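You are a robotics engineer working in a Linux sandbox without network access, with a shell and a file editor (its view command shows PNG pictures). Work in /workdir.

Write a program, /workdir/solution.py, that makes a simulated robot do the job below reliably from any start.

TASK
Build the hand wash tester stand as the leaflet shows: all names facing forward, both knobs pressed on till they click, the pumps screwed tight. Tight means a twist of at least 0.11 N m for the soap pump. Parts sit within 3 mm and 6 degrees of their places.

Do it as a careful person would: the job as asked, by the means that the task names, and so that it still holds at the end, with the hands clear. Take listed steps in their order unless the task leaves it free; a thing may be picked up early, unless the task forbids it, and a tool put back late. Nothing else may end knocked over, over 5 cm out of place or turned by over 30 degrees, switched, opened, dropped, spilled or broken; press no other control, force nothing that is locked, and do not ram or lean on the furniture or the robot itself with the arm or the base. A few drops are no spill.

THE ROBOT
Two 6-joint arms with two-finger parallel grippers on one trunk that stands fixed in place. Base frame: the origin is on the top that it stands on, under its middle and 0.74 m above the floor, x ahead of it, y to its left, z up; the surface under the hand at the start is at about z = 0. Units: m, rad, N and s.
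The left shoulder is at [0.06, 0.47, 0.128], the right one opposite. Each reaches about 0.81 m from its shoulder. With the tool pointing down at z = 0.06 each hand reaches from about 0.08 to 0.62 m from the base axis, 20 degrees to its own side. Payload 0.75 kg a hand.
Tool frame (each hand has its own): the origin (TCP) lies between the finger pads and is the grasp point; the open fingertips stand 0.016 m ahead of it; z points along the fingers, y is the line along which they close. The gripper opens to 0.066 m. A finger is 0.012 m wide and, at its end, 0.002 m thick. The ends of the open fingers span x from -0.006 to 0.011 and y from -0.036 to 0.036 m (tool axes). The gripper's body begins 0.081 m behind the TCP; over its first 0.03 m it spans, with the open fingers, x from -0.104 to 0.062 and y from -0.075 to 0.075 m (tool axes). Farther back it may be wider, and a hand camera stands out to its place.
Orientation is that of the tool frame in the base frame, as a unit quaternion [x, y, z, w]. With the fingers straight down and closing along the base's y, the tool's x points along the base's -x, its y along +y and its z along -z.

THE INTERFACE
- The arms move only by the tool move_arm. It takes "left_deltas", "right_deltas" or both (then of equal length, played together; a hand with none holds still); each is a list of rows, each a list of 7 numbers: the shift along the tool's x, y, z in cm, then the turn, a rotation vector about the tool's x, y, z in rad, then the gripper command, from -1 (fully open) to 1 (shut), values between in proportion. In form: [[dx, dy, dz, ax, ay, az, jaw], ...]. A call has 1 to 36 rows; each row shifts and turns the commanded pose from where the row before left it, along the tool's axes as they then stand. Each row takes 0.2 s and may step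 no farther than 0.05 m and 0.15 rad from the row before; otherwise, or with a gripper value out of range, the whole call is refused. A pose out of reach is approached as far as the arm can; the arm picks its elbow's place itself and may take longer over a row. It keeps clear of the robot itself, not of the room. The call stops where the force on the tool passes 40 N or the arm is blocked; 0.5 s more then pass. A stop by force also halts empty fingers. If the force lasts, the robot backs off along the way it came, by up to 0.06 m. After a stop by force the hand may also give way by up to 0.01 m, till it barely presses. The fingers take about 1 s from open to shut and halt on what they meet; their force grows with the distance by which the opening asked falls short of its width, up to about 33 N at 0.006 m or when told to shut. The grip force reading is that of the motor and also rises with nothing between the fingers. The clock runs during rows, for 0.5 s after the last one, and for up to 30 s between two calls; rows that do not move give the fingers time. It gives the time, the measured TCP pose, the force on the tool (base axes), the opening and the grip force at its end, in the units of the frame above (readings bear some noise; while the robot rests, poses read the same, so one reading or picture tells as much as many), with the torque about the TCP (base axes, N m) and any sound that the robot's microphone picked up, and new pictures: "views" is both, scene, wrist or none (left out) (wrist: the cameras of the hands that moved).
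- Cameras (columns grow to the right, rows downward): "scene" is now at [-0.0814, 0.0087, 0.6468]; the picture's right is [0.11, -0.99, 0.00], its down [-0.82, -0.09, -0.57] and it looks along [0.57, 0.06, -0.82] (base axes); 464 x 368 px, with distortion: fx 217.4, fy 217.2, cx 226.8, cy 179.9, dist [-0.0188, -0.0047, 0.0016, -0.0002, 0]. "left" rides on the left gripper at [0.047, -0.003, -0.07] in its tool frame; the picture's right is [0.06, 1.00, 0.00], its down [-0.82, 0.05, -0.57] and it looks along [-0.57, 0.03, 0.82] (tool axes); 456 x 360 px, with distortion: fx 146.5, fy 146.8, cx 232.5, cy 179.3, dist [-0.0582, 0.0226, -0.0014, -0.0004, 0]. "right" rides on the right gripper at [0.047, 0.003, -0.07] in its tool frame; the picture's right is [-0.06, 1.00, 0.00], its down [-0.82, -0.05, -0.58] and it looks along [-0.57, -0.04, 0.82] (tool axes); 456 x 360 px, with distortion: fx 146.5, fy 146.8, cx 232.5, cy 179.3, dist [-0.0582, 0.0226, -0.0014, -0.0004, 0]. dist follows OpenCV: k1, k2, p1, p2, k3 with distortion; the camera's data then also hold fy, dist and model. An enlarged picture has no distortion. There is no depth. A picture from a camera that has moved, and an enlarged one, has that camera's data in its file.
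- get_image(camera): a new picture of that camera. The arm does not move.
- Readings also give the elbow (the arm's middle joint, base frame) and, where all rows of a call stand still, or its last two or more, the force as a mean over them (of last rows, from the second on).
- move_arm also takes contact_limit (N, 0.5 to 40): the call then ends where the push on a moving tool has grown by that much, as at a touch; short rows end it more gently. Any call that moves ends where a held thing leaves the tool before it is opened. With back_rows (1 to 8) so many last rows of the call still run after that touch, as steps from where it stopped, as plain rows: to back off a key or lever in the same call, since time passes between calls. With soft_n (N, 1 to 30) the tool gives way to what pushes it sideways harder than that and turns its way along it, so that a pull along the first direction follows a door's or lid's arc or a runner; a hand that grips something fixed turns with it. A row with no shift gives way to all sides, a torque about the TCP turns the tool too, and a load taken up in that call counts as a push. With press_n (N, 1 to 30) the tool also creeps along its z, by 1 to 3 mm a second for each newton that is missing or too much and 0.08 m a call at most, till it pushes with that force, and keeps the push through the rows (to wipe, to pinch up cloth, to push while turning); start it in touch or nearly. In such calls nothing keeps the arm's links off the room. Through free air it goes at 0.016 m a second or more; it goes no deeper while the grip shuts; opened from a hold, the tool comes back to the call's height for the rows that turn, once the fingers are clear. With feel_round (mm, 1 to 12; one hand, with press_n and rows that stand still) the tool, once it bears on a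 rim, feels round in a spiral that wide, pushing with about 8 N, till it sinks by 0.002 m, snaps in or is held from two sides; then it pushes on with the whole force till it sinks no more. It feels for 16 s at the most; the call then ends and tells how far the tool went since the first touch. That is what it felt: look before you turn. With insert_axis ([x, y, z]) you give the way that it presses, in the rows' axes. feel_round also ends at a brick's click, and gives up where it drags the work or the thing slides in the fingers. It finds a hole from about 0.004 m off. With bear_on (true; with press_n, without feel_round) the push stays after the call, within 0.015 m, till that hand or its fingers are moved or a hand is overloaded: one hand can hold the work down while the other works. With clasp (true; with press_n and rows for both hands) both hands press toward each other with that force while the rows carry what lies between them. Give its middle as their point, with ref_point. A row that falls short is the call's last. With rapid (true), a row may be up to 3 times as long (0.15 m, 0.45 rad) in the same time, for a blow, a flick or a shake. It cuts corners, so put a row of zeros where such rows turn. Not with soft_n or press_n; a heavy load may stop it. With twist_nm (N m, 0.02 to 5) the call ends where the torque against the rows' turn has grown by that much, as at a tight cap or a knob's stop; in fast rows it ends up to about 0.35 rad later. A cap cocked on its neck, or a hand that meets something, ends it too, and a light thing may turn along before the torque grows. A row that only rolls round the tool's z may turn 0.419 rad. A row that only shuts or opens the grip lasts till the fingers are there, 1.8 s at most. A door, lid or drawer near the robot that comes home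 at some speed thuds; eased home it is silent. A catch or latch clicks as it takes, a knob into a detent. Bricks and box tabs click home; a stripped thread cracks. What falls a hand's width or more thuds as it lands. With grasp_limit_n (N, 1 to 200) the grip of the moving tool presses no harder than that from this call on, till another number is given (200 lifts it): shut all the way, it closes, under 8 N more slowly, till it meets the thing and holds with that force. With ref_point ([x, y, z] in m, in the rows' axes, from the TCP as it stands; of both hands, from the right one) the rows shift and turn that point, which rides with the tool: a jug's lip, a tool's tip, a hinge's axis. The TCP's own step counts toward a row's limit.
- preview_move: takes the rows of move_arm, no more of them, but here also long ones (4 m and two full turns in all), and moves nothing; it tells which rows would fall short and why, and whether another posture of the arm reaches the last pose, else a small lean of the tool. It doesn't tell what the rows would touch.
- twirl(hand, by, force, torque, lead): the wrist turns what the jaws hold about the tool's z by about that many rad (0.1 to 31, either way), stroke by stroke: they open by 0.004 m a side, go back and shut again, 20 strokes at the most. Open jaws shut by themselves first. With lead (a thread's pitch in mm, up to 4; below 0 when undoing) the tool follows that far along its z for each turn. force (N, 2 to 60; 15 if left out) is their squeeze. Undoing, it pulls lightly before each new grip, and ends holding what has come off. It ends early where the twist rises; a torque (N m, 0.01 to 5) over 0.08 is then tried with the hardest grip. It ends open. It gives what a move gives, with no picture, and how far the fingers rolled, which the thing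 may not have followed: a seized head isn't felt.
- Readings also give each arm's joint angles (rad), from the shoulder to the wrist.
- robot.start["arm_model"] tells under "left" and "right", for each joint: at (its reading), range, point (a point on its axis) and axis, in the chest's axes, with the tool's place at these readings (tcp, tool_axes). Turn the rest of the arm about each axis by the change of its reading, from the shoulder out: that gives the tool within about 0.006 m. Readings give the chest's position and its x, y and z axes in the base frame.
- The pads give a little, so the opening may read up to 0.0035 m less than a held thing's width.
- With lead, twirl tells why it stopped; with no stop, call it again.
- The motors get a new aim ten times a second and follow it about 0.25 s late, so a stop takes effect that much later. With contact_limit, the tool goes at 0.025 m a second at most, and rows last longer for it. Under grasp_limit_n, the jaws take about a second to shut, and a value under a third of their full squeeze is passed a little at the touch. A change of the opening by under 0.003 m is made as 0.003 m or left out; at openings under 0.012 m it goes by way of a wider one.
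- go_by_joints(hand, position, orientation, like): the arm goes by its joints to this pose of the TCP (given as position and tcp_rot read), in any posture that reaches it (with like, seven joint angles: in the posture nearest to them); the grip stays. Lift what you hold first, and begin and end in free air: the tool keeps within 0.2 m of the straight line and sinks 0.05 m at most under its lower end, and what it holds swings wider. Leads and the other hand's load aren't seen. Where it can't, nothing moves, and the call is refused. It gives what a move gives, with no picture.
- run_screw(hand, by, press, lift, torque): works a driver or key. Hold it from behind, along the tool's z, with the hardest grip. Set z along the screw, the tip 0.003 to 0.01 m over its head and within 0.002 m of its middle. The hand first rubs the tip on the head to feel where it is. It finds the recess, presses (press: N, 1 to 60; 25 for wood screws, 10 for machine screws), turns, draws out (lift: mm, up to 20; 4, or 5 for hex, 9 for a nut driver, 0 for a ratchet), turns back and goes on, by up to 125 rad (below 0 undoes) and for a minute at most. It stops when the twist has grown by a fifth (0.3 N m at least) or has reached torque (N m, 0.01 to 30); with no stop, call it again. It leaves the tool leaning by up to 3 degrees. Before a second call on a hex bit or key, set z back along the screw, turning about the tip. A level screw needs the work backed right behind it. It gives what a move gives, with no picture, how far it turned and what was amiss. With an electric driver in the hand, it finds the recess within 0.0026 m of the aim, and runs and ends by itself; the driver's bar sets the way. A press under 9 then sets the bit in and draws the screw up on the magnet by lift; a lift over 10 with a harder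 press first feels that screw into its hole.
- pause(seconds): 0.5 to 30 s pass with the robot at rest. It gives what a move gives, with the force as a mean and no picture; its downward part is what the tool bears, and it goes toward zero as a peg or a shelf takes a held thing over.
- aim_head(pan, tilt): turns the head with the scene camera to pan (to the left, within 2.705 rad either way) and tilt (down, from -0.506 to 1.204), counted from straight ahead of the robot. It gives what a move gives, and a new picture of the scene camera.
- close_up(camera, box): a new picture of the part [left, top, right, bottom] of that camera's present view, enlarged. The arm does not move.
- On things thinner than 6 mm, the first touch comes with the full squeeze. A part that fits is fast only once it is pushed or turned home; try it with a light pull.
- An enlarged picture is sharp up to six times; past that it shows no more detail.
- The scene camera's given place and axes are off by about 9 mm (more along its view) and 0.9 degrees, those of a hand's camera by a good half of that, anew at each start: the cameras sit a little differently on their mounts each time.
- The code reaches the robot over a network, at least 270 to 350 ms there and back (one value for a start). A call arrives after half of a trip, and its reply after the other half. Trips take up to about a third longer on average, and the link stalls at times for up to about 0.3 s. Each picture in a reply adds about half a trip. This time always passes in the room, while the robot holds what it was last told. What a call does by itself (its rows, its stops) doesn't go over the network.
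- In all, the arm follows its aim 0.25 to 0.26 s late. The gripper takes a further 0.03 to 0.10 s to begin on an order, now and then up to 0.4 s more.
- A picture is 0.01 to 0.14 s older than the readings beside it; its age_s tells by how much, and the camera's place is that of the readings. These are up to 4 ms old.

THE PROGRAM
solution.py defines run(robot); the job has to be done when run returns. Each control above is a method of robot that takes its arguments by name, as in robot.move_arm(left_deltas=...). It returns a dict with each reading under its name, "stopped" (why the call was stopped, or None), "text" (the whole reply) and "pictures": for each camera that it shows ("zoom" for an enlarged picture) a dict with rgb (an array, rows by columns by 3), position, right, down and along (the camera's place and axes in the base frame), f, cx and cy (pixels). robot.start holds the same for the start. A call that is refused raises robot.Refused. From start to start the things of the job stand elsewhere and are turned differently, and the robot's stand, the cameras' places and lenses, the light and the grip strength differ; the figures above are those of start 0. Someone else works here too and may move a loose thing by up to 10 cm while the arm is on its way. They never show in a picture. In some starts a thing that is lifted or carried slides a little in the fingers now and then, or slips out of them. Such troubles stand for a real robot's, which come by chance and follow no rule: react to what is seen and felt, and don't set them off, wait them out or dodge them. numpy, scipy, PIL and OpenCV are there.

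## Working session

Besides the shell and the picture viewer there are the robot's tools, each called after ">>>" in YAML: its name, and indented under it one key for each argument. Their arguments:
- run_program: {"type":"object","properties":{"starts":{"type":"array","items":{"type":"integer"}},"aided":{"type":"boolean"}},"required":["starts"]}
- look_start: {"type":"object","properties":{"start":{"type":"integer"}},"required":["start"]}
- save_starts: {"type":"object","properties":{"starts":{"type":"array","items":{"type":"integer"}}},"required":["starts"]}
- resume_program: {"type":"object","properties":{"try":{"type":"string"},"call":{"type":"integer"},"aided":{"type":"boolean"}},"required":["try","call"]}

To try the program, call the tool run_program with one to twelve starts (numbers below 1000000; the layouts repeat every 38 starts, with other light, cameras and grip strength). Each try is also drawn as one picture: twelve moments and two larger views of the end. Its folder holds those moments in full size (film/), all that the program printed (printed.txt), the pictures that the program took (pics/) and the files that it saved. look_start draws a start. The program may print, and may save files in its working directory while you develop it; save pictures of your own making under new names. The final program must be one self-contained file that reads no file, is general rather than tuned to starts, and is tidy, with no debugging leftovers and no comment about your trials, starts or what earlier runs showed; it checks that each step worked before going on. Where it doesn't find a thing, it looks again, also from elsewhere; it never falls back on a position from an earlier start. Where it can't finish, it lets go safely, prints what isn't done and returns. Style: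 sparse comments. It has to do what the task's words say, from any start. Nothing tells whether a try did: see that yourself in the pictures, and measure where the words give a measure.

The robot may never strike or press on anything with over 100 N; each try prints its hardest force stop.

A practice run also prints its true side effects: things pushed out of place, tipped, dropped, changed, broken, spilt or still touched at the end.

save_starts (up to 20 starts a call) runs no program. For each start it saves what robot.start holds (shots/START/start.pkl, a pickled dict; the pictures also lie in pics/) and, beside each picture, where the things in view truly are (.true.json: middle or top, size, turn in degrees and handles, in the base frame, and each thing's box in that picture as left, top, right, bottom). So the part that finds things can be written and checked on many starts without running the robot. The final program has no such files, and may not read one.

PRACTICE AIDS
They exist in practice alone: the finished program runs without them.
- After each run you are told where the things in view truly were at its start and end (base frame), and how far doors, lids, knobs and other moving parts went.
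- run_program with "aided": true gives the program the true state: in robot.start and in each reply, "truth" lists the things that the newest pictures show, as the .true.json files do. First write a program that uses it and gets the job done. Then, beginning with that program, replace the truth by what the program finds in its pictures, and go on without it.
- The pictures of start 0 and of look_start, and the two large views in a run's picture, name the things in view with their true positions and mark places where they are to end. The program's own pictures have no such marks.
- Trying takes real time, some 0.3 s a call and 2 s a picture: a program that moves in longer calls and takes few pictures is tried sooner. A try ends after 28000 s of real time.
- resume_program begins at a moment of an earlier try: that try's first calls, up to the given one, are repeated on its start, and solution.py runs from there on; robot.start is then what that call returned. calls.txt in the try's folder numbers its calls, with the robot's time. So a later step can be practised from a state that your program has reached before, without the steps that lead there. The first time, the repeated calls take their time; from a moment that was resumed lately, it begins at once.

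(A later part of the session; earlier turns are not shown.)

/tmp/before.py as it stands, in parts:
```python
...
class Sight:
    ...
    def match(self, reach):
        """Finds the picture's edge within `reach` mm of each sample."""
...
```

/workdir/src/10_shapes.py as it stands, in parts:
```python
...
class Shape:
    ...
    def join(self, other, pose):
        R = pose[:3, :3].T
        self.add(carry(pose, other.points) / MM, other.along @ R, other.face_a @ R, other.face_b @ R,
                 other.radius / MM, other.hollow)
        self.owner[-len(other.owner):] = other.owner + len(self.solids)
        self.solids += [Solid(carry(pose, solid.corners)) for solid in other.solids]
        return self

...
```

```bash
cd /workdir; cat > tools/feels.py <<'EOF'
# durations of the pump's feel_in
import glob,re,sys,numpy as np
rows=[]
for run in sorted(sum([glob.glob('/workdir/runs/%s*'%g) for g in sys.argv[1].split(',')],[])):
    try: L=open(run+'/debug.txt').read().splitlines()
    except: continue
    what=None
    for i,l in enumerate(L):
        m=re.match(r'\[(\d+) (\d+)s\](#\d+)? (\w+) ?(.*)',l)
        if not m: continue
        c,t,w,rest=int(m[1]),int(m[2]),m[4],m[5]
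        if w=='take': what='ins' if rest.startswith('pump') else None
        if w=='pulled': what='res'
        if w=='before': b=(c,t,np.array(rest.strip('[] ').split(),float),i)
        if w=='felt' and what:
            f=np.array(rest.split(']')[0].strip('[ ').split(),float); txt=' '.join(x.split('}')[-1] for x in L[b[3]+1:i])
            nxt=next((x for x in L[i:] if re.match(r'\[.*?\]#\d+ pump',x)),'')
            rows.append((run[14:],what,b[0],t-b[1],b[2],f,txt,re.sub(' +',' ',nxt.split('pump')[-1])))
for what in ('ins','res'):
    R=[r for r in rows if r[1]==what]; d=np.array([r[3] for r in R]); print(what,len(R),np.bincount(d))
    print(' before z',np.histogram([r[4][2] for r in R],np.arange(-3,9))[0],'felt z',np.histogram([r[5][2] for r in R],np.arange(-3,9))[0])
    for r in R:
        if r[3]>int(sys.argv[2]) or r[5][2]>3: print(' ',r[0],r[2],r[3],r[4][:3].round(1),r[5].round(1),re.sub(r'stopped in row \d+ \(\w+ hand\)|the (left|right):','',r[6])[:110],'=>',r[7][:60])
EOF
python tools/feels.py 028,029,030,031 11
```

```text
ins 170 [ 0  0  0  1 32 16  8  8  5  5  7  8  3  4  2  2  1  4  7 42 15]
 before z [ 0  3 23 10  6  7 27 70 22  1  0] felt z [10 39 89 19  1  0  0  0  0  0  0]
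  028_start10 407 19 [-1.  -0.8  3.2] [ 1.1  3.5 -4.8  0.3 -2.2 -2.4]   [0.0, 0.0023, -0.0076] =>  0.842 0.833 [-0.85 0.52 -1.33 -1.28 0. -7.93]
  028_start10 588 19 [-0.7 -1.2  2.4] [ 1.   3.  -5.6  1.1 -1.3 -2. ]   [-0.0005, 0.0021, -0.0027] =>  0.908 0.94 [ 0.2 -0.9 -0.69 0.37 0.27 -2.47]
  028_start10 737 19 [-0.  -3.6  1.3] [ 0.6  2.3 -5.8 -0.1 -1.7 -5.2]   [-0.001, 0.0038, -0.0069] =>  0.875 0.915 [-0.55 -0.97 -1.13 0.46 0.03 -2.9 ]
  028_start15 336 19 [-0.6  0.7  3.8] [ 0.7  3.5 -1.6  1.  -1.7 -1. ]   [-0.0003, 0.0021, -0.0011] =>  0.828 0.821 [-0.4 0.62 -0.92 -1.1 -0.08 -0.05]
  028_start15 561 19 [-1.   0.1  5.9] [ 2.9  3.1  0.4 -0.8 -1.  -1.5]   [0.003, 0.0034, -0.0051] =>  0.889 0.925 [ 0.05 -1.05 -0.79 0.2 -0.2 0.92]
  028_start38 344 19 [ 0.1 -1.6  4.9] [ 0.2 -0.  -0.8  1.8 -0.8  0.3]   [-0.0005, -0.0002, -0.0007] =>  0.877 0.971 [-0.68 -0.77 -1.03 0.08 -0.27 1.01]
  028_start38 419 19 [ 0.  -0.3  3. ] [-0.5 -0.  -1.9  2.7 -1.3  0.2]   [-0.0011, -0.002, -0.0006] =>  0.738 0.818 [-0.8 0.39 -0.86 0.03 -0.15 -0.76]
  028_start38 494 18 [ 2.2 -0.6  4.3] [-0.4 -1.6 -0.9  2.5 -1.6  1.6]   [-0.0024, -0.0031, -0.0059] =>  0.806 0.925 [ 0.81 0.55 -1.05 -0.31 0.34 -1.15]
  028_start4 346 17 [-2.   0.1  4. ] [-0.2  2.5 -1.2  0.8 -1.9 -3.4]   [0.0001, 0.0018, -0.0058] | : SANK. =>  0.761 0.836 [ 0.91 -0.1 -1.84 0.1 1.88 -2.26]
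  028_start4 497 19 [ 1.2 -1.6  5.1] [ 0.   1.5 -0.1  0.5 -1.4 -2.4]   [-0.002, 0.0031, -0.0052] =>  0.889 0.925 [-0.11 0.84 0.64 0.05 -0.37 4.56]
  028_start4 571 19 [-1.7  0.4  5.4] [ 1.2  3.1  0.2 -0.8 -1.1 -1.1]   [0.0027, 0.0034, -0.0053] =>  0.848 0.805 [-0.52 -0.7 0.41 0.07 -0.87 3.99]
  028_start41 388 19 [-1.2 -1.3  4.5] [ 1.6 -0.8 -0.7 -1.2 -1.  -1.9]   [0.0029, 0.0017, -0.0059] | : SANK. =>  0.938 0.963 [-0.23 -0.17 -0.16 0.14 -0.48 -0.09]
  028_start41 463 20 [ 0.  -0.6  4.6] [ 3.1 -2.3 -0.6  2.1 -1.5  0. ]   [0.0015, -0.0021, -0.0005] =>  0.698 0.75 [-0.19 -2.14 2.34 -7.79 1.48 3.69]
  028_start41 554 14 [-1.4 -0.1  5. ] [ 0.   2.4  0.   0.3 -1.4 -1.7]   [0.0005, 0.002, -0.0051] | : SANK. =>  0.797 0.848 [ 0.02 0.49 -1.81 -0.12 0.23 -0.9 ]
  028_start44 407 19 [ 0.3 -0.2  2.1] [ 1.6  2.4 -2.9  1.1 -1.8 -3. ]   [0.0003, 0.0014, -0.0052] =>  0.828 0.903 [ 0.26 0.61 -0.31 -2.17 0.6 -2.61]
  028_start44 481 19 [-0.8  0.5  3.3] [ 1.8  1.6 -2.1  1.1 -2.1 -1.1]   [0.0016, 0.0, -0.0054] =>  0.892 0.952 [ 0.61 0.04 -0.61 0.13 0.43 3.17]
  028_start44 606 20 [0.6 1.1 2.6] [-0.9  0.4 -3.1 -2.5 -2.5 -1. ]   [-0.0024, 0.0019, -0.0013] =>  0.864 0.905 [ 0.25 -0.27 -2.36 0.28 0.67 6.11]
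  028_start5 531 20 [-0.2 -1.   5.2] [ 1.7  3.  -0.6  1.5 -1.4  0.3]   [0.001, 0.0019, -0.001] =>  0.828 0.909 [ 0.6 1.01 0.15 0.15 0.28 -2.38]
  028_start54 348 20 [-0.   0.2  3.1] [ 1.9  2.3 -1.9  1.9 -1.2  0.6]   [0.0011, 0.0019, -0.0004] =>  0.855 0.889 [ 0.21 0.56 -0.4 -0.62 0.25 -4.39]
  028_start54 424 20 [-0.8  0.1  4.4] [ 0.1  2.1 -1.6  1.2 -1.6 -1.5]   [-0.0011, 0.0006, -0.0009] =>  0.672 0.765 [ 0.34 0.54 -0.86 -0.4 0.55 2.55]
  028_start54 498 19 [-0.5 -0.1  3.7] [ 1.4  1.9 -1.7 -0.2 -1.3 -1. ]   [0.0009, 0.0016, -0.0054] =>  0.825 0.91 [ 0.16 0.65 0.4 -0.23 -0.21 1.01]
  028_start8 552 19 [ 0.6 -1.6  4.1] [ 3.4 -0.9 -2.1  2.  -1.4  1.3]   [0.001, -0.0019, -0.0018] =>  0.906 0.939 [-0.08 -0.78 -0.46 0.72 -0.16 1.63]
  029_start17 347 19 [-0.2 -0.5  4.3] [-0.8 -0.5 -3.1  2.6 -1.7  1.8]   [-0.0014, -0.0041, -0.0024] =>  0.857 0.862 [ 0.16 0.56 1.51 -2.03 0.1 -3.91]
  029_start17 524 13 [ 0.8 -1.8  3.8] [ 3.2 -0.2 -3.2  0.6 -1.6 -1. ]   [0.0021, 0.0007, -0.0071] | : SANK. =>  0.889 0.914 [-0.4 -0.64 -0.52 0.13 -0.33 9.87]
  029_start18 435 16 [-0.2 -1.3  4.3] [-1.2 -0.1 -0.6 -1.9 -2.1 -0. ]   [-0.0025, 0.0042, -0.0058] | : SANK. =>  0.862 0.864 [-0.02 0.02 -0.38 0.04 -0.04 9.17]
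  029_start18 527 15 [-1.6  0.8  5.2] [ 0.  -2.   0.2  2.1 -1.6  0.9]   [0.0001, -0.0046, -0.0054] | : SANK. =>  0.636 0.681 [ 0.02 0.46 0.29 -0.38 2.11 7.78]
  029_start39 417 19 [-1.1  0.4  4.4] [-2.  -0.1 -0.1  1.5 -1.4 -0.4]   [-0.0015, -0.0025, -0.0054] =>  0.787 0.91 [ 0.74 0.72 -0.74 -0.24 0.38 -3.68]
  029_start39 494 19 [-0.7 -0.2  3.4] [ 1.4  0.4 -1.6  1.5 -1.8  0.7]   [0.0005, -0.0013, -0.0055] =>  0.8 0.779 [ 0.58 -0.05 0.11 -1.37 -0.16 -0.34]
  029_start40 415 13 [-0.  -1.1  4.8] [-0.2 -1.4 -0.7  2.3 -2.  -0.5]   [-0.0011, -0.0021, -0.0046] | : SANK. =>  0.781 0.897 [ 0.88 0.06 -4.79 0.78 0.61 8.48]
  029_start40 490 19 [-0.6 -0.2  4.4] [ 0.6  1.7 -1.5  1.2 -1.5 -1.8]   [0.0, 0.002, -0.0012] =>  0.905 0.963 [ 0.88 -0.01 -0.46 0.58 0.1 5.47]
  029_start47 349 18 [ 3.5 -0.5  5.4] [ 1.8 -1.8 -0.5  3.4 -0.3  1.8]   [-0.0014, -0.0037, -0.006] | : SANK. =>  0.923 0.867 [-0.07 0.56 -1.15 -0.19 -0.28 7.75]
  029_start47 514 19 [-0.5  0.5  4.6] [ 0.2 -5.  -0.9  3.1 -0.7 -1.4]   [-0.001, -0.0072, -0.0005] =>  0.778 0.868 [-0.6 -0.33 -0.54 2.5 -0.81 1.52]
  029_start48 375 19 [-0.4 -0.6  5.1] [-1.1 -1.2 -1.2  2.5 -2.  -0.6]   [-0.0016, -0.0024, -0.0015] =>  0.758 0.652 [-0.88 1.61 5.12 -5.01 1.8 8.11]
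  029_start48 524 19 [ 0.5 -0.4  4.2] [-0.6  3.3 -0.6 -1.8 -2.1 -0.1]   [-0.0022, 0.0044, -0.0053] =>  0.891 0.938 [ 0.08 -1.08 -0.42 0.2 0.23 -0.37]
  029_start48 698 20 [ 1.2 -0.   3.8] [ 6.3  0.3 -1.5 -1.  -1.2 -2.2]   [0.004, 0.0009, -0.0011] =>  0.873 0.938 [-0.27 -1.18 -1.32 -0.01 0.03 -9.43]
  029_start49 550 19 [-0.2 -0.5  3.6] [-0.8 -2.6 -3.2  2.  -1.6  1.8]   [-0.0022, -0.0042, -0.0018] =>  0.705 0.779 [ 0.38 -0.29 0.57 -1.96 -0.04 1.25]
  029_start49 624 20 [0.2 0.  3.2] [ 0.8 -1.9 -3.6  1.3 -2.1  0.1]   [-0.0009, -0.0024, -0.0021] =>  0.828 0.927 [ 0.29 -0.74 -0.72 0.25 0.4 -4.13]
  029_start5 371 20 [-0.2 -0.5  4.6] [ 0.7 -1.1 -1.2  2.4 -1.6  1.9]   [-0.0001, -0.0032, -0.0054] =>  0.77 0.761 [ 0.41 1.13 -1.23 -1.33 1.15 5.74]
  029_start5 535 20 [-0.1 -1.2  4.7] [ 5.1 -0.5 -1.4 -1.4 -1.2 -1.6]   [0.0034, 0.0008, -0.0012] =>  0.862 0.927 [-0.74 -0.42 -0.67 -0. -0.63 -8.29]
  029_start52 1208 17 [ 0.2 -1.1  5. ] [ 4.9 -1.6  0.4 -1.1 -1.5 -0.5]   [0.0045, -0.0004, -0.0048] | : SANK. =>  0.766 0.818 [-0.73 0.14 -0.84 -0.59 -0.15 3.17]
  029_start52 1370 19 [-0.3  0.2  4.7] [ 0.6  3.4 -0.7 -0.1 -1.9 -1.4]   [-0.0002, 0.002, -0.0051] =>  0.825 0.838 [-1.03 0.02 -0.57 0.22 -0.07 -7.77]
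  029_start52 1470 19 [ 0.3 -0.7  4.1] [ 1.7 -0.4 -0.9  1.2 -0.3  1.6]   [0.0012, -0.0012, -0.0051] =>  0.708 0.803 [ 0.52 0.09 -4.07 2.77 0.5 0.04]
  029_start8 341 19 [ 0.3 -0.8  3.7] [ 4.   2.4 -1.5  1.6 -1.7  0.5]   [0.0025, 0.0017, -0.0007] =>  0.677 0.815 [-0.38 0.01 -0.74 -0.13 -2.57 -4.62]
  029_start8 416 20 [0.9 0.4 5.1] [ 1.7 -1.3 -0.7  1.8 -1.7 -1.4]   [0.0003, -0.0021, -0.0009] =>  0.754 0.788 [-0.2 0.34 -1.31 -0.01 -0.81 3.66]
  029_start8 592 19 [-0.8  0.3  4.3] [ 1.3  1.9 -0.9 -0.3 -0.6 -0.2]   [0.0019, 0.001, -0.005] =>  0.935 0.976 [ 0.74 -0.03 -0.2 0.13 0.01 3.34]
  030_start76 557 19 [ 2.1 -0.9  3.8] [ 3.4 -0.1 -0.9  1.6 -1.1  0.4]   [-0.0002, -0.0007, -0.0053] =>  0.75 0.853 [ 0.1 -0.25 -1.12 0.02 0.1 -1.68]
  030_start76 730 20 [-0.4  0.4  1.4] [ 0.7  0.8 -2.1  2.4 -1.2 -1.9]   [-0.0014, -0.0009, -0.0015] =>  0.938 0.969 [ 3.39 -1.7 -3.22 -1.85 -4.39 -6.46]
  030_start77 512 17 [-2.1  1.2  4.4] [ 1.2  2.7 -0.4  0.9 -1.8 -1.4]   [0.0014, 0.0003, -0.0055] | : SANK. =>  0.953 0.938 [-0.15 0.01 -0.14 0.03 -0.02 -3.37]
  030_start77 638 19 [-0.2 -0.7  1.7] [ 0.2 -3.3 -0.5  2.9 -1.4  1.1]   [-0.0011, -0.0044, -0.0004] =>  0.877 0.846 [-0.43 1.04 -0.86 -0.04 -0.46 3.61]
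  030_start77 715 19 [ 1.  -1.1  4.7] [ 1.6  1.2 -0.5  0.7 -1.4  0.1]   [0.0006, 0.0016, -0.0054] =>  0.877 0.938 [ 0.45 0.01 -0.59 0.01 0.12 3.69]
  030_start79 410 20 [0.4 1.1 4.1] [ 3.2 -0.6 -1.4 -1.6 -1.5 -1.2]   [0.0024, -0.0002, -0.0007] =>  0.881 0.974 [-0.87 -0.33 -1.32 0.04 -0.29 -5.09]
  030_start80 416 20 [-0.2 -0.4  5.9] [ 3.3 -0.1  0.1  2.  -2.   2.8]   [0.0024, -0.0008, -0.0012] =>  0.87 0.833 [ 1.49 -3.23 -0.53 -8.91 -2.9 -0.55]
  030_start83 547 12 [ 0.2 -0.4  4.8] [ 1.9  1.  -0.2  0.6 -1.1 -1. ]   [0.002, 0.0015, -0.0051] | : SANK. =>  0.923 0.964 [ 0.07 -0.38 -0.63 0.27 -0.25 -3.38]
  030_start83 698 15 [0.9 0.5 4.3] [-1.2  3.  -0.7 -1.3 -1.4 -0.1]   [-0.0029, 0.0037, -0.0053] | : SANK. =>  0.952 0.975 [-0.33 -0.14 -0.34 -0.02 -0.1 4.89]
  030_start85 546 19 [2.2 0.2 4.8] [-1.1  1.1 -0.6  3.2 -1.1 -4.1]   [-0.0034, -0.0021, -0.0009] =>  0.875 0.975 [-0.88 -0.92 -0.65 0.49 -0.24 -3.29]
  030_start85 620 19 [ 1.  -0.8  1.6] [-0.2 -1.8 -0.3  3.6 -0.6  0.1]   [0.0001, -0.0037, -0.0004] =>  0.846 0.786 [ 0.79 0.82 4.65 -1.86 3.72 7.12]
  030_start88 619 19 [-1.3  0.   1.2] [ 0.9  0.4 -3.6  1.8 -1.2  1.5]   [0.0007, -0.001, -0.0007] =>  0.906 0.928 [-0.43 0.7 -1.2 -0.3 -0.42 0.31]
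  030_start91 539 19 [ 1.  -0.4  4.2] [ 0.4 -2.  -1.1  2.8 -1.7  1. ]   [-0.001, -0.0032, -0.0004] =>  0.812 0.909 [-0.73 1.24 -0.27 -0.16 -0.14 -3.59]
  031_start119 369 20 [-1.2  1.2  3.8] [ 1.2  0.2 -1.2  2.2 -2.  -0.5]   [0.0009, -0.0011, -0.0007] =>  0.877 0.896 [-0.58 0.99 -1.08 0.06 -0.11 1.39]
  031_start119 520 19 [1.5 0.8 4. ] [ 3.9 -3.4 -0.7 -1.1 -0.6 -1.2]   [0.0028, -0.003, -0.0049] =>  0.877 0.902 [-0.76 0.08 -1.72 0.26 -0.02 -0.52]
  031_start119 595 19 [ 0.2 -0.9  4.5] [ 2.1  0.6 -0.7  1.4 -1.2  1.3]   [0.0009, 0.0003, -0.0003] =>  0.738 0.812 [ 0.46 1.11 -0.71 0.09 -0.21 4.19]
  031_start122 398 19 [ 0.3 -1.4  5.3] [ 0.4 -1.6 -0.5  2.3 -1.2  2.9]   [-0.0005, -0.0027, -0.0007] =>  0.815 0.822 [-0.15 1.06 -1.54 -1.12 -0.2 10.18]
  031_start122 473 18 [-0.5 -0.3  3.6] [ 0.8  1.7 -1.5  0.8 -1.5 -2. ]   [0.0006, 0.0016, -0.0051] =>  0.662 0.676 [-0.53 -0.01 -1.65 0.41 -0.78 0.96]
  031_start122 549 19 [0.3 1.2 4.8] [-0.2 -2.3 -0.7  2.7 -1.7  4.1]   [-0.0017, -0.0046, -0.0005] =>  0.908 0.951 [ 0.4 -0.28 -0.35 0.1 0.17 9.31]
  031_start124 511 19 [-1.4 -0.5  3.9] [ 2.9 -1.1 -1.1 -2.2 -2.   0. ]   [0.0029, 0.0007, -0.0004] =>  0.906 0.938 [-0.36 -0.14 -1.1 0.13 0. 8.6 ]
  031_start124 680 17 [ 1.9 -0.2  4.3] [-0.7  0.2 -1.7 -1.2 -3.   0.3]   [-0.003, 0.0008, -0.0063] | : SANK. =>  0.866 0.862 [ 0.05 -0.07 -1.36 -0.03 0.5 2.97]
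  031_start127 541 12 [0.7 0.5 2.9] [ 2.9 -2.5 -2.5 -1.7 -1.2 -0.6]   [0.0021, -0.0009, -0.0058] | : SANK. =>  0.892 0.902 [-0.84 -0.07 -1.82 -0.04 0.24 -2.68]
  031_start127 706 19 [2.4 1.6 5. ] [ 4.4 -1.6 -0.3 -0.9 -1.  -2.2]   [0.0027, -0.0016, -0.0003] =>  0.892 0.927 [-0.8 -0.76 -0.62 0.08 -0.35 0.25]
  031_start128 523 20 [ 0.3 -2.4  4.9] [-0.8 -3.  -0.7  2.8 -0.5  2.2]   [-0.0021, -0.0039, -0.0006] =>  0.853 0.882 [-0.98 0.84 -0.59 -0.02 0.16 -7.43]
  031_start131 347 19 [ 2.4 -0.7  4.4] [ 1.4 -1.  -0.4  1.8 -1.9  0.5]   [-0.002, -0.0018, -0.0048] =>  0.811 0.838 [ 0.35 -0.09 -1.51 -0.64 0.7 1.43]
  031_start132 372 14 [-2.7  1.1  5. ] [-1.6 -2.6 -0.3  2.2 -2.   0.9]   [-0.0005, -0.0055, -0.0059] | : SANK. =>  0.8 0.853 [ 1.02 -0.28 -3.26 0.33 -1.32 7.07]
  031_start132 447 13 [2.  1.  4.2] [-1.8  2.2 -1.1 -1.4 -1.6 -0.2]   [-0.0042, 0.0031, -0.0061] | : SANK. =>  0.815 0.897 [ 0.1 0.6 -0.65 -0.18 0.07 -10.56]
  031_start133 382 18 [0.1 0.9 4.5] [-2.5 -1.6 -0.3  1.5 -1.5 -1.2]   [-0.0035, -0.0032, -0.005] =>  0.879 0.924 [ 0.63 0.31 -0.8 0.1 0.13 2.19]
  031_start133 638 13 [1.6 1.5 4.6] [ 0.9 -1.  -1.   2.9 -0.1  0.7]   [-0.0015, -0.004, -0.0061] | : SANK. =>  0.812 0.851 [ 0.26 0.41 0. -0.08 -0.14 3.46]
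  031_start77 504 19 [-1.1 -0.9  4.9] [ 1.9  1.1 -0.4  1.3 -1.9 -1.1]   [0.0018, 0.0005, -0.0057] =>  0.828 0.814 [-0.01 1.03 0.17 -1.31 -0.01 12.49]
  031_start77 593 18 [ 1.  -0.9  4.5] [ 1.2 -1.4 -1.3  1.3 -0.8  2.5]   [0.0, -0.0018, -0.0056] =>  0.873 0.805 [ 0.42 -0.35 -0.94 0.08 0.34 -3.06]
  031_start82 649 18 [-0.3  1.3  3.4] [ 1.   3.3 -1.2 -0.6 -0.2 -0.8]   [0.001, 0.0018, -0.0043] =>  0.877 0.889 [-0.35 -0.6 -2.42 0.28 0.56 -1.67]
  031_start87 620 18 [0.3 0.  4.8] [ 3.7 -2.2 -0.6 -1.6 -1.2 -1.5]   [0.0027, -0.0004, -0.0005] =>  0.848 0.845 [ 0.25 -1.09 -3.5 0.6 1.57 3.08]
  031_start92 507 12 [-0.7  1.1  4.5] [-1.5  0.1 -1.   1.7 -1.3  0.2]   [-0.0013, -0.0028, -0.0061] | : SANK. =>  0.734 0.828 [ 0.86 0.99 -0.97 0.23 0.08 4.16]
  031_start92 587 19 [1.6 0.7 5.2] [ 0.8  6.6 -0.2  1.7 -1.  -2.8]   [-0.0015, 0.0054, -0.0051] =>  0.844 0.925 [ 0.08 -0.23 -0.57 0.12 0.25 3.27]
res 201 [ 0  0  0  0 32 16  0  3  2  4  8  2  8  3  8  8  7  5 49 44  2]
 before z [  0   0  22  23   4   1  15 100  33   1   2] felt z [  2  20 128  35   8   4   2   1   0   0   0]
  028_start10 425 19 [1.7 0.2 3.3] [-0.1  1.5 -1.2 -1.8 -1.2 -0.2]   [-0.0025, 0.0022, -0.0045] =>  0.873 0.969 [-0.08 0.19 -0.28 -0.1 0.22 0.25]
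  028_start10 605 18 [0.4 1.1 5.2] [ 0.6 -1.  -0.8  3.  -1.6  1.1]   [0.0, -0.0031, -0.006] =>  0.891 0.902 [ 1.26 0.62 -0.18 -0.27 0.11 -1.72]
  028_start12 443 16 [-1.9 -2.4  5.4] [ 3.   0.9 -0.1 -1.5 -0.3 -1.2]   [0.0044, 0.0039, -0.0052] | : SANK. =>  0.828 0.955 [-1.38 -0. 0.1 0.08 -0.72 -2.62]
  028_start12 631 18 [ 1.4 -1.2  5.4] [ 6.2  0.9  2.3 -1.   0.4 -1.3]   [0.0052, 0.0023, -0.0031] =>  0.746 0.731 [ 0.5 1.09 -2.32 4.78 2.59 -156.7 ]
  028_start12 645 18 [2.6 0.8 4.6] [ 3.5  0.7  0.8 -1.4  0.3 -2.2]   [0.0015, 0.0008, -0.0038] =>  0.81 0.909 [-1.3 0.06 0.25 0.07 -0.81 3.3 ]
  028_start12 720 18 [ 0.2 -0.6  4.1] [-2.5 -1.9 -1.4  0.9 -1.7 -2.4]   [-0.0029, -0.0017, -0.0056] =>  0.841 0.838 [ 0.98 1.43 0.14 -0.41 0.27 -4.82]
  028_start15 354 19 [-0.8 -2.6  4.5] [-4.8 -0.2 -0.1 -1.2 -2.1  0.7]   [-0.0046, 0.0032, -0.0046] =>  0.897 0.969 [-0.27 0.1 -0.2 -0.06 0. -0.29]
  028_start15 428 18 [-1.4 -0.4  4.6] [ 2.   2.4 -0.7  0.3 -0.5 -0.3]   [0.0029, 0.0023, -0.0056] =>  0.905 0.95 [ 0.95 0.55 0.02 -0.05 0.02 -1.9 ]
  028_start15 504 18 [-1.  -0.2  4.9] [ 4.4  0.8 -0.1 -1.2  0.5 -1.7]   [0.0052, 0.0022, -0.0052] | : SANK. =>  0.857 0.955 [-1.25 -0.44 -0.67 0. -0.8 -0.46]
  028_start15 578 18 [2.  0.1 4.9] [ 1.7 -4.6  1.4  3.1 -1.4  0.7]   [-0.0007, -0.007, -0.0037] =>  0.923 0.915 [ 1.01 0.15 0.33 0.1 0.02 -12.13]
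  028_start15 592 18 [-1.1  1.3  4.9] [ 3.5  2.3 -0.1  0.   0.1  0.2]   [0.0045, 0.0008, -0.0049] =>  0.855 0.924 [-0.66 -0.25 -0.35 0.21 -0.34 2.88]
  028_start38 437 19 [-1.2 -2.1  3.9] [-2.   0.3 -0.6 -2.  -0.5  0.1]   [-0.0008, 0.0029, -0.0047] =>  0.893 0.882 [-0.51 0.71 -0.27 -0.02 -0.24 -1.32]
  028_start38 512 12 [-1.2 -1.2  4.3] [-1.7 -2.1 -0.7 -1.2 -0.5  0.1]   [-0.0001, -0.0007, -0.0051] | : SANK. =>  0.797 0.896 [ 0.08 0.71 -0.61 -0.23 0.23 -2.57]
  028_start38 605 19 [ 1.6 -0.6  4.2] [ 4.  -1.1 -0.7  0.2  0.5  0.3]   [0.0036, -0.0014, -0.0007] =>  0.887 0.863 [ 0.02 0.92 -0.62 0.12 -0.19 -0.03]
  028_start4 439 18 [-1.  -1.1  4.5] [-4.1  1.7 -0.4 -2.6 -2.8  0.9]   [-0.0045, 0.004, -0.0049] =>  0.884 0.97 [-0.26 0.03 -0.56 -0.23 0.25 0.73]
  028_start4 514 19 [ 1.  -0.5  5.1] [ 1.9 -2.4 -0.   3.5 -2.1  1.1]   [0.0, -0.0036, -0.0049] =>  0.797 0.882 [ 0.28 0.13 -0.68 -0.62 -0.75 2.7 ]
  028_start41 571 19 [-0.5 -1.1  4.5] [-0.8  1.1 -0.3 -1.  -0.6 -0.4]   [-0.0016, 0.0033, -0.0049] =>  0.891 0.938 [-0.8 0.47 -0.6 -0.17 -0.34 -2.31]
  028_start44 424 16 [-1.7 -1.2  5.2] [ 3.5 -0.8  0.3 -0.5 -0.2 -0.5]   [0.0049, 0.0003, -0.0051] | : SANK. =>  0.887 0.954 [-0.96 -0.75 -0.32 0.11 -0.22 -0.43]
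< truncated lines 103-123 >
...3.9  1.7  0.9  0.6 -1.1 -0.8]   [-0.0026, -0.0001, -0.0036] =>  0.881 0.972 [ -0.36 -0.21 -1.01 -0.09 -0.09 -21.05]
  029_start17 633 15 [-1.6  0.4  5. ] [ 1.4 -2.4 -0.1 -0.6 -0.7  0.8]   [0.0016, -0.0014, -0.0053] | : SANK. =>  0.857 0.923 [-0.16 -0.31 -0.19 -0.04 -0.28 1.59]
  029_start18 378 19 [-1.2 -1.6  5. ] [-5.7  0.5 -0.  -1.2 -2.   0.1]   [-0.0054, 0.0029, -0.0048] =>  0.91 0.954 [-0.19 0.23 -0.37 0.01 -0.09 -3.41]
  029_start18 452 15 [ 2.2 -0.9  4.6] [ 1.7  2.8 -0.8  0.3 -0.9 -0.6]   [-0.0008, 0.003, -0.0054] | : SANK. =>  0.864 0.852 [ 0.94 -0.24 -0.03 0.14 -0.16 -3.55]
  029_start18 544 16 [-0.6 -1.5  5. ] [-1.8 -0.2 -0.6 -1.5 -2.   0.4]   [-0.0019, 0.0017, -0.0054] | : SANK. =>  0.881 0.908 [-0.56 -0.14 -0.31 -0.12 0.02 -2.81]
  029_start18 620 19 [-0.  -1.3  4.8] [ 4.7 -1.6 -0.6 -0.9 -0.5 -0.6]   [0.0043, 0.0008, -0.0058] | : SANK. =>  0.841 0.94 [-0.34 -0.28 -0.44 0. -0.05 1.5 ]
  029_start39 587 20 [ 0.5 -0.1  4.6] [-1.3 -0.9 -0.1  2.  -1.7 -0.4]   [-0.0025, -0.0014, -0.0004] =>  0.968 1.0 [ 0.92 -0.32 0.61 0.19 0.24 -0.28]
  029_start40 581 19 [-1.8  0.1  1.8] [-1.6 -0.6  0.7  1.3 -0.6  1.4]   [0.0, -0.0014, -0.0012] =>  0.812 0.845 [ 0.24 0.3 -0.25 0.19 -0.54 -1.51]
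  029_start40 655 18 [-0.9  0.7  5.3] [ 2.3 -1.4  0.3 -0.5 -0.3 -0.5]   [0.0029, -0.0016, -0.0051] | : SANK. =>  0.778 0.866 [ 0.34 0.01 -0.94 -0.2 0.31 0.45]
  029_start45 382 12 [ 1.4 -1.3  4. ] [-0.2  1.  -0.9 -2.  -1.9  0.1]   [-0.0022, 0.0033, -0.0052] | : SANK. =>  0.923 0.985 [-0.44 0.14 -0.6 -0.01 0.18 -2.12]
  029_start45 456 12 [ 0.4 -1.4  4.5] [ 4.1 -1.5 -0.2 -0.3 -0.2 -0.2]   [0.0036, 0.0, -0.005] | : SANK. =>  0.841 0.955 [-0.39 -0.23 -0.72 -0.06 -0.11 -3.35]
  029_start45 631 18 [ 2.1 -0.6  3.5] [ 1.6  2.6 -1.4 -0.2 -0.2 -0.4]   [-0.0008, 0.0028, -0.005] =>  0.873 0.914 [ 1.41 -0.83 -0.94 0.02 0.09 -3.6 ]
  029_start47 439 18 [-0.5  2.3  3.3] [ 0.   0.8 -1.9  2.4 -0.8  0.3]   [0.0004, -0.0017, -0.0055] =>  0.913 0.918 [-1.34 -0.08 0.27 -0.25 -0.3 -2.76]
  029_start47 532 19 [ 1.8 -0.2  4.8] [ 4.2  0.3  2.2 -1.3  0.3 -1.4]   [0.0027, 0.001, -0.0025] =>  0.415 0.424 [ -1.79 0.23 -1.08 -2.12 11.67 116.02]
  029_start47 630 18 [-0.4 -0.8  3.8] [-0.3 -4.5  1.4 -1.3  0.5  0.6]   [0.0006, -0.0034, -0.0027] =>  0.83 0.877 [-0.91 -2.24 -1.46 -4.52 2.53 28.3 ]
  029_start47 644 19 [-0.  -0.2  3.4] [ 0.5 -3.7 -0.4 -0.6  0.3 -0.7]   [0.0009, -0.0029, -0.0001] =>  0.857 0.924 [ 0.17 1.03 -0.95 -0.45 -0.17 0. ]
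  029_start48 392 19 [ 2.7 -0.3  3.4] [ 4.  -0.2 -0.8 -0.5  0.3 -0.5]   [0.0019, 0.0, -0.0043] =>  0.924 0.941 [-0.77 0.12 -0.55 -0.14 -0.43 -1.1 ]
  029_start48 617 17 [0.5 0.6 5. ] [ 4.5 -0.4 -0.4 -0.8 -0.4 -0.4]   [0.0034, 0.0001, -0.0056] | : SANK. =>  0.897 0.939 [-0.11 -0.2 -0.75 -0.23 -0.12 1.67]
  029_start48 715 19 [ 0.6 -0.1  4.4] [-1.6 -3.5 -0.9  2.1 -1.5  0. ]   [-0.0028, -0.0047, -0.0058] =>  0.889 0.912 [ 1.21 0.28 0.25 -0.09 0.27 -0.91]
  029_start49 475 12 [ 3.6 -0.5  3.8] [ 1.3 -1.9 -1.8  2.  -1.7  0.4]   [-0.003, -0.0024, -0.006] | : SANK. =>  0.924 0.843 [ 1.01 0.56 -0.68 0.36 0.38 -2.9 ]
  029_start49 641 16 [ 0.9 -0.4  4.9] [-3.6 -2.7 -0.5  1.9 -1.8 -0.4]   [-0.0052, -0.0035, -0.0055] | : SANK. =>  0.889 0.925 [ 1.1 0.9 0.28 0.03 0.3 -1.25]
  029_start5 389 12 [ 0.1 -0.6  4.6] [ 4.4 -1.5 -0.1 -0.8 -0.5 -0.5]   [0.0041, -0.0007, -0.0049] | : SANK. =>  0.889 0.955 [-0.5 0.08 -0.72 -0.2 -0.04 -4.05]
  029_start5 403 18 [ 1.7 -0.9  3.4] [-3.6  0.4 -1.6 -0.4 -1.9  1.3]   [-0.0057, 0.0016, -0.0049] =>  0.879 0.908 [ 0.21 -0.34 -0.77 -0.02 0.45 -2.89]
  029_start5 552 19 [-1.6 -0.3  4.6] [-3.2 -1.6 -0.5  2.  -2.1  0.9]   [-0.0024, -0.0021, -0.0054] =>  0.864 0.849 [ 0.28 0.54 -0.26 -0.14 -0.37 -0.95]
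  029_start5 626 17 [ 0.9 -0.5  4.5] [ 4.5 -2.3 -0.7 -0.8 -0.4 -0.2]   [0.0037, -0.0012, -0.005] | : SANK. =>  0.841 0.896 [ 0.01 0.04 -0.2 0.01 -0.02 -2.28]
  029_start52 1225 19 [-0.1  0.8  4.9] [-2.3  3.6 -0.1 -1.  -0.6 -0.5]   [-0.0029, 0.0037, -0.0052] =>  0.831 0.899 [ 0.37 0.18 -1.34 0.68 0.19 1.85]
  029_start52 1299 18 [0.4 1.6 7.2] [ 0.7  3.   2.2  0.5 -0.4 -1. ]   [0.0001, 0.0018, -0.0052] =>  0.781 0.884 [ 0.89 -0.44 -0.73 0.2 0.46 -7.4 ]
  029_start52 1313 15 [1.2 0.1 4.9] [ 1.2  2.1 -0.1  0.8 -0.8 -0.6]   [-0.0006, 0.0015, -0.0051] | : SANK. =>  0.875 0.904 [-0.46 -0.81 -0.4 0.01 0.14 1.78]
  029_start52 1487 19 [2.9 1.3 2.4] [ 3.   2.3  0.1 -1.8  0.6 -3. ]   [0.0007, 0.0022, -0.0012] =>  0.779 0.806 [-0.59 0.67 -2.78 0.97 -1.58 -3.42]
  029_start8 359 18 [-0.5 -0.1  4.7] [-1.7  1.1 -0.4 -0.7 -1.2  0.2]   [-0.0029, 0.0022, -0.0049] =>  0.891 0.955 [-0.03 -0.36 0.32 0.17 -0.12 -1.25]
  029_start8 508 13 [0.4 0.9 4.2] [ 0.7 -3.  -1.   1.7 -1.2  0.1]   [-0.0011, -0.0051, -0.0056] | : SANK. =>  0.891 0.914 [ 0.62 0.69 -0.49 -0.22 -0.21 -0.43]
  030_start76 762 12 [-0.5 -1.9  4.7] [-0.3 -0.8 -1.1 -2.  -0.5 -0.9]   [0.0003, 0.0022, -0.0056] | : SANK. =>  0.908 0.926 [ 0.9 0.18 -1.22 0.2 -0.14 1.23]
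  030_start76 873 19 [1.2 0.  4.8] [ 5.3  2.1  2.5 -0.9  0.5 -0.9]   [0.0049, 0.003, -0.0023] =>  0.875 0.88 [ 1.05 0.45 -0.1 0.01 0.12 -23.06]
  030_start76 901 19 [-0.6 -0.1  4.6] [ 1.8 -2.8 -0.1 -0.   1.6 -1.2]   [0.003, -0.0029, -0.0047] =>  0.919 0.938 [ 0.1 0.32 -0.77 0.29 0.03 -0.68]
  030_start77 529 18 [ 3.5 -0.7  4.6] [ 7.   2.5  2.  -2.5 -0.4 -1.8]   [0.0046, 0.0046, -0.0028] =>  0.866 0.707 [ 1.03 0.29 -0.43 0.03 0.17 70.31]
  030_start77 554 18 [-0.7 -0.7  4.4] [ 2.5 -0.4  0.1 -1.   0.1 -1.6]   [0.0032, 0.0004, -0.0048] =>  0.891 1.0 [-0.87 0.63 -1.14 -0.2 -0.13 -3.21]
  030_start77 655 19 [-1.4 -1.2  3.4] [-0.3 -0.3 -1.2 -1.8 -1.5  0.1]   [0.0, 0.0013, -0.0006] =>  0.939 0.985 [-0.78 -0.17 -1.16 -0.04 -0.16 0.17]
  030_start77 732 19 [-0.1  0.2  4.8] [-2.3 -2.2 -0.2  2.5 -1.8 -1.9]   [-0.0034, -0.0031, -0.0002] | heard: pop =>  0.852 0.848 [ 0.31 -0.44 0.1 0.15 -0.03 -3.1 ]
  030_start77 807 19 [ 1.2 -0.1  4.9] [-1.4 -5.   0.5  1.2 -0.9  0.4]   [-0.003, -0.0053, -0.0046] =>  0.872 0.844 [-2.77 2.35 0.71 3.29 4.86 -0.04]
  030_start77 821 18 [ 0.3 -0.1  4.8] [ 1.4 -0.8 -0.6  0.2 -0.4  0.2]   [0.0003, -0.0009, -0.0054] =>  0.828 0.882 [-0.1 -0.32 -0.67 0. 0.07 1.02]
  030_start79 427 19 [ 0.2 -1.4  3.7] [-2.7  2.1 -0.2  0.4 -0.7 -0.9]   [-0.0029, 0.003, -0.0042] =>  0.905 0.937 [ 0.8 -0.31 -0.78 0.08 0.05 -4.13]
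  030_start79 517 14 [-1.1 -1.2  4.8] [-4.6  0.2 -1.  -1.4 -3.   0.4]   [-0.0048, 0.002, -0.0055] | : SANK. =>  0.918 0.928 [-0.31 -0.22 -1.11 -0.21 0.55 -0.61]
  030_start79 611 19 [-0.5 -0.6  5.2] [ 1.7  3.9  0.2 -2.  -0.4 -1.2]   [0.0021, 0.0055, -0.0049] =>  0.894 0.912 [-0.36 -0.13 -1.16 -0.08 -0. -2.4 ]
  030_start80 434 15 [3.  0.1 4. ] [ 0.3  1.2 -0.9 -1.1 -1.6  0.8]   [-0.0034, 0.0016, -0.005] | : SANK. =>  0.939 0.939 [-1.25 0.67 -0.6 -0.33 -0.09 -3.11]
  030_start80 525 18 [0.6 0.8 4.6] [ 5.3 -1.  -0.6 -0.3 -0.1 -0.3]   [0.0049, -0.0014, -0.005] | : SANK. =>  0.862 0.881 [-0.6 0.22 -0.17 -0.17 -0.22 -0.08]
  030_start80 601 18 [2.2 0.  5.2] [-1.   0.  -1.1  1.3 -1.5 -1.2]   [-0.0036, 0.0001, -0.0065] =>  0.892 0.904 [ 0.96 1.07 0.01 -0.34 -0.13 1.54]
  030_start80 677 16 [-0.6  0.4  5. ] [-4.8 -3.5 -0.2  1.8 -1.5 -0.3]   [-0.0048, -0.0049, -0.0053] | : SANK. =>  0.908 0.939 [ 0.33 0.54 0.34 -0.28 -0.41 -1.69]
  030_start83 564 14 [-0.   0.6  6.3] [-2.8 -4.2  0.8  2.7 -1.9  0.1]   [-0.0033, -0.0054, -0.0055] | : SANK. =>  0.938 0.951 [ 0.86 -0.3 -0.46 -0.01 -0.13 -3.22]
  030_start83 641 19 [ 0.2 -0.4  4.8] [-3.   1.1  0.1 -0.7 -1.4  0.5]   [-0.0045, 0.0026, -0.0051] =>  0.908 0.971 [ 0.05 -0.43 -0.25 -0.12 0.2 -3.09]
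  030_start83 715 17 [0.3 0.8 4.9] [-3.7  0.7 -0.1 -1.6 -1.5  0.7]   [-0.0049, 0.0015, -0.0053] | : SANK. =>  0.859 0.8 [ 0.93 0.51 -1.34 -0.19 -0.22 0.48]
  030_start85 563 18 [ 0.6 -0.1  4.8] [-0.2 -2.9 -0.3  2.9 -0.8  0.7]   [-0.0016, -0.0051, -0.005] =>  0.879 0.904 [-0.17 -0.25 0.22 -0.03 -0.31 -0.55]
  030_start88 433 19 [ 0.1 -0.9  5.1] [-2.3 -4.1  0.2  1.5 -1.  -0.3]   [-0.003, -0.0044, -0.0046] =>  0.939 0.89 [ 0.02 -0.37 -0.67 0.06 0.11 -2.76]
  030_start88 509 18 [1.3 0.6 4.2] [ 2.8  1.9  1.1  1.1 -1.3 -0. ]   [0.0005, 0.0005, -0.003] =>  0.881 0.89 [-0.57 -0.41 -0.82 0.19 -0.45 58.84]
  030_start88 636 19 [1.7 0.6 4.1] [ 2.5 -0.   1.8 -1.  -0.9  0.4]   [0.0008, -0.0005, -0.0022] =>  0.882 0.96 [ 0.25 -0.09 -3.97 0.08 2.44 -48.1 ]
  030_start88 725 18 [ 0.8 -1.1  5.2] [-1.1  1.8 -0.4 -2.6 -1.8  0.4]   [-0.0027, 0.0042, -0.0058] =>  0.815 0.798 [ 1.06 -0.35 -0.7 0.01 0.13 2.11]
  030_start91 481 12 [-1.8  0.7  4.7] [ 0.6  2.4 -0.5  0.5 -0.5 -0.5]   [0.0017, 0.0008, -0.0054] | : SANK. =>  0.859 0.89 [ 0.96 0.43 0.22 0.03 -0.01 -1.75]
  030_start91 556 14 [-0.3  0.1  4.8] [ 3.1 -2.2 -0.   0.9 -0.5  0.7]   [0.003, -0.0021, -0.005] | : SANK. =>  0.877 0.955 [-0.34 0.11 -0.7 -0.22 -0.07 -0.65]
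  031_start119 386 18 [-1.  -0.5  4.1] [-3.8  1.9 -0.7 -1.8 -1.9  0.1]   [-0.0041, 0.0033, -0.0047] =>  0.882 0.938 [-0.81 0.25 -0.99 -0.07 -0.09 2.05]
  031_start119 462 18 [-0.9 -1.8  4.7] [-1.8 -0.8 -0.8 -0.5 -1.4  0.6]   [-0.0019, 0.0011, -0.0053] =>  0.897 0.908 [-0.25 -0.29 -0.33 -0.15 0.12 -0.61]
  031_start119 537 18 [-0.6  0.9  4.9] [-0.5  3.6 -0.1  0.2 -1.3 -0.1]   [-0.0009, 0.0029, -0.0051] =>  0.892 0.864 [ 1.06 -0.08 -0.4 -0.01 -0.8 -0.89]
  031_start122 491 17 [-2.  -0.2  4.8] [ 3.3 -1.1 -0.4 -0.8 -0.4 -0.4]   [0.0048, -0.0007, -0.0053] | : SANK. =>  0.859 0.928 [-0.72 -0.4 0.02 0.16 -0.8 -0.92]
  031_start122 566 13 [0.6 0.9 5. ] [-2.3 -1.3  0.   1.6 -1.4 -0.4]   [-0.0036, -0.0037, -0.0051] | : SANK. =>  0.906 0.892 [ 0.97 -0.28 0.23 -0. 0.27 0.21]
  031_start122 681 18 [0.1 0.7 4.3] [ 0.4 -2.4 -0.3  2.3 -1.9  0.8]   [-0.0006, -0.0037, -0.0048] =>  0.897 0.929 [ 1.44 0.53 0.49 -0.24 -0.39 -0.32]
  031_start124 419 18 [-0.1 -0.7  4.3] [ 0.7 -0.8 -0.2 -1.3 -1.4 -0.5]   [0.0005, 0.0004, -0.0044] =>  0.91 0.939 [-0.82 -0.16 -0.84 -0.32 -0.3 0.31]
  031_start124 528 18 [ 1.9 -0.3  4.5] [ 1.6  2.  -0.7 -0.8 -0.4 -0.6]   [-0.0003, 0.0025, -0.0056] =>  0.903 0.899 [ 1.08 0.33 0.14 0.12 0.15 -1.47]
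  031_start124 603 15 [-0.4  0.5  5. ] [-2.6  0.7 -0.5  1.1 -1.6 -0.8]   [-0.0024, 0.0002, -0.0055] | : SANK. =>  0.887 0.924 [ 0.11 -0.48 0.63 0.37 0.34 -3.19]
  031_start124 697 19 [-1.2  0.4  1. ] [ 1.9 -1.5 -0.2 -1.2 -0.8 -0.2]   [0.0014, -0.0006, -0.0001] =>  0.881 0.939 [-0.58 -0.27 -0.9 -0.22 -0.15 0.12]
  031_start127 559 20 [-1.1  0.1  4.7] [-2.7 -2.8 -0.3  2.  -0.9  0.6]   [-0.0022, -0.0039, -0.0051] =>  0.955 0.881 [ 0.39 -0.09 0.44 0.16 -0.08 0.44]
  031_start127 723 18 [ 0.3 -1.3  4.2] [-0.9 -2.  -0.5  2.  -1.  -1. ]   [-0.002, -0.0027, -0.0052] =>  0.909 0.904 [ 0.43 0.92 0.66 -0.13 -0.16 -3. ]
  031_start128 386 18 [ 1.7 -0.6  4.7] [-3.   1.9  0.1 -2.3 -1.6  0.5]   [-0.0053, 0.004, -0.0046] =>  0.862 0.913 [ 0.68 0.47 -0.84 0.08 0.63 0.55]
  031_start128 540 19 [ 0.9 -0.1  4.2] [ 1.  -0.1  1.3 -1.  -1.1  0.4]   [0.0002, 0.0, -0.0033] =>  0.828 0.828 [ 0.38 0.23 -0.77 -0.15 0.63 9.55]
  031_start128 647 18 [1.5 0.2 4.9] [ 3.2 -1.1 -0.5  0.   0.7 -1.2]   [0.0019, -0.0009, -0.0055] =>  0.824 0.864 [ 0.1 -0.15 -0.69 0.12 0.49 1.3 ]
  031_start131 364 13 [-0.5 -1.4  4.9] [ 3.6 -2.4  0.1 -0.1 -0.4 -0.2]   [0.0034, -0.0006, -0.0051] | : SANK. =>  0.869 0.91 [-1.2 0.12 -0.29 -0.2 -0.65 -3.08]
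  031_start131 449 14 [ 1.3 -1.7  5. ] [ 1.4  0.8 -0.5  0.7 -0.8 -0.7]   [-0.0002, 0.0021, -0.0055] | stops so far: 1, the hardest at 40 N | : the force on the tool passed its limit =>  0.91 0.952 [ 0.06 0.14 -0.37 -0.04 -0.7 -2.15]
  031_start131 527 14 [0.1 0.1 5.2] [-0.1 -3.3  0.4  1.8 -1.1  0. ]   [-0.0015, -0.005, -0.0047] | stops so far: 1, the hardest at 40 N | : SANK. =>  0.859 0.957 [-0.15 -0.2 -0.34 0.1 -0.14 0.83]
  031_start131 603 19 [-1.   0.4  4.7] [-2.2  2.7 -1.5 -2.9 -1.7  0.3]   [-0.0026, 0.0044, -0.0062] | stops so far: 1, the hardest at 40 N =>  0.894 0.944 [-0.47 -0.51 0.1 -0.13 -0.38 -3.19]
  031_start132 389 19 [-0.5 -0.8  4.5] [ 0.5 -2.5 -0.6  0.4 -0.6  0.8]   [0.001, -0.0022, -0.0051] =>  0.838 0.879 [-0.68 0.05 -0.07 0.08 0.01 0.11]
  031_start132 464 18 [-2.6  0.5  4.8] [ 0.8  4.1 -0.1 -2.4 -0.6 -1.6]   [0.0022, 0.0054, -0.0051] | : SANK. =>  0.848 0.91 [-0.75 -0.45 -1.24 -0.08 -0.24 -1.56]
  031_start132 539 18 [-0.1 -1.4  5.2] [ 1.5 -3.3  3.8  0.2 -0.5  0.6]   [0.0015, -0.0019, -0.0012] =>  0.907 0.955 [ -0.04 -0.35 1.92 12.03 -10.89 2.1 ]
  031_start132 660 19 [ 1.5 -0.4  5. ] [ 0.1 -4.  -0.7  2.5 -1.   0.3]   [-0.0027, -0.0054, -0.006] | : SANK. =>  0.971 0.976 [ 1.21 0.24 -0.29 -0.24 -0.85 -1.85]
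  031_start133 400 18 [ 0.4 -0.4  4.8] [-0.1  3.1  0.1 -1.8 -0.7 -0. ]   [-0.0009, 0.0041, -0.0048] =>  0.884 0.925 [-0.66 0.24 -0.53 0.15 -0.31 1.17]
  031_start133 475 19 [-0.   0.3  4.8] [ 1.6 -0.4 -0.7 -1.4 -1.2  0.8]   [0.0005, 0.0003, -0.0004] =>  0.899 0.955 [-0.07 -0.62 -0.95 0.08 -0.63 -0.47]
  031_start77 368 19 [ 0.7 -0.8  5.4] [ 1.2  0.7  0.5  1.3 -0.8  0.2]   [0.0003, 0.0006, -0.0051] =>  0.938 0.938 [ 0.17 0.38 0.25 0.15 0.03 -0.72]
  031_start77 446 16 [-0.6 -2.   4.6] [-4.   1.8 -0.6 -2.2 -1.3 -1.2]   [-0.004, 0.0047, -0.0051] | : SANK. =>  0.892 0.955 [-0.62 0.08 -1.33 0.18 -0.09 -2.35]
  031_start77 521 19 [-2.  -1.6  5.2] [ 3.3  0.6  0.5 -1.9 -0.2 -1.9]   [0.0048, 0.0032, -0.0048] =>  0.909 0.985 [-0.99 0.37 -0.82 -0.37 -0.15 -8.84]
  031_start77 535 18 [-0.9  0.8  5.2] [-1.5  1.6 -0.3 -1.5 -1.5 -0.6]   [-0.0021, 0.003, -0.0049] =>  0.884 0.969 [-0.89 0.38 -0.91 -0.18 -0.2 -1.94]
  031_start82 572 15 [-1.5  1.1  5.4] [-2.2  1.6  0.  -0.8 -1.8  1.2]   [-0.0021, 0.0019, -0.0053] | : SANK. =>  0.957 0.91 [-0.19 0.2 -0.62 -0.08 0.06 1.53]
  031_start87 383 19 [ 1.5 -1.4  3.6] [-1.  -1.6 -2.2 -1.1 -1.9  0.8]   [-0.0032, 0.0004, -0.0056] =>  0.896 1.0 [-1. 0.24 -1.58 -0.45 0.09 -1.28]
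  031_start87 458 14 [0.3 1.2 5.2] [-1.5  1.  -0.4  1.  -1.1 -0.2]   [-0.0024, -0.001, -0.0057] | : SANK. =>  0.831 0.805 [ 1.17 -0.08 -1.18 0.13 -0.24 -0.27]
  031_start87 533 18 [-2.3 -1.2  4.4] [ 3.4 -2.9 -1.4 -0.6 -0.9  0.1]   [0.005, -0.0013, -0.0057] | : SANK. =>  0.875 0.985 [-0.42 0.36 -1.02 -0.33 0.18 -2.95]
  031_start87 637 19 [ 1.4 -0.4  4.9] [ 2.9  1.6 -2.3  0.6 -0.6 -0.6]   [0.0006, 0.0012, -0.0058] =>  0.891 0.864 [ 1.04 0.34 -0.1 -0.11 0.44 -5.39]
  031_start87 651 19 [1.3 0.2 4. ] [ 2.1 -1.4 -1.6  1.8 -0.9 -0.8]   [-0.0004, -0.0035, -0.0056] =>  0.788 0.923 [ 0.66 -1.05 -1.4 0.29 0.42 2.23]
  031_start92 368 15 [-1.  -1.8  4.8] [ 1.6 -0.3 -0.2 -0.4 -0.3 -0.3]   [0.0027, 0.0016, -0.0052] | : SANK. =>  0.809 0.872 [-0.59 -0.08 -2.29 1.31 -0.61 2.33]
  031_start92 447 19 [ 0.4 -0.6  4.6] [ 6.5 -1.7  0.3 -0.2 -0.3 -0.1]   [0.0054, -0.0004, -0.0046] =>  0.877 0.879 [-0.39 -0.02 -1.3 -0.14 -0.15 -2. ]
  031_start92 524 17 [-0.2  0.3  4.8] [ 4.  -0.6  0.1 -0.9 -0.5  0.1]   [0.0038, -0.0001, -0.0051] | : SANK. =>  0.923 0.954 [-0.04 -0.44 -1.2 -0.02 0.22 0.19]
  031_start92 604 19 [1.7 1.  4.9] [-1.  -0.6 -0.8  0.8 -1.2 -0.4]   [-0.0031, -0.0022, -0.0055] =>  0.864 0.941 [-0.5 -0.65 -1.34 0.1 0.49 2.86]
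```

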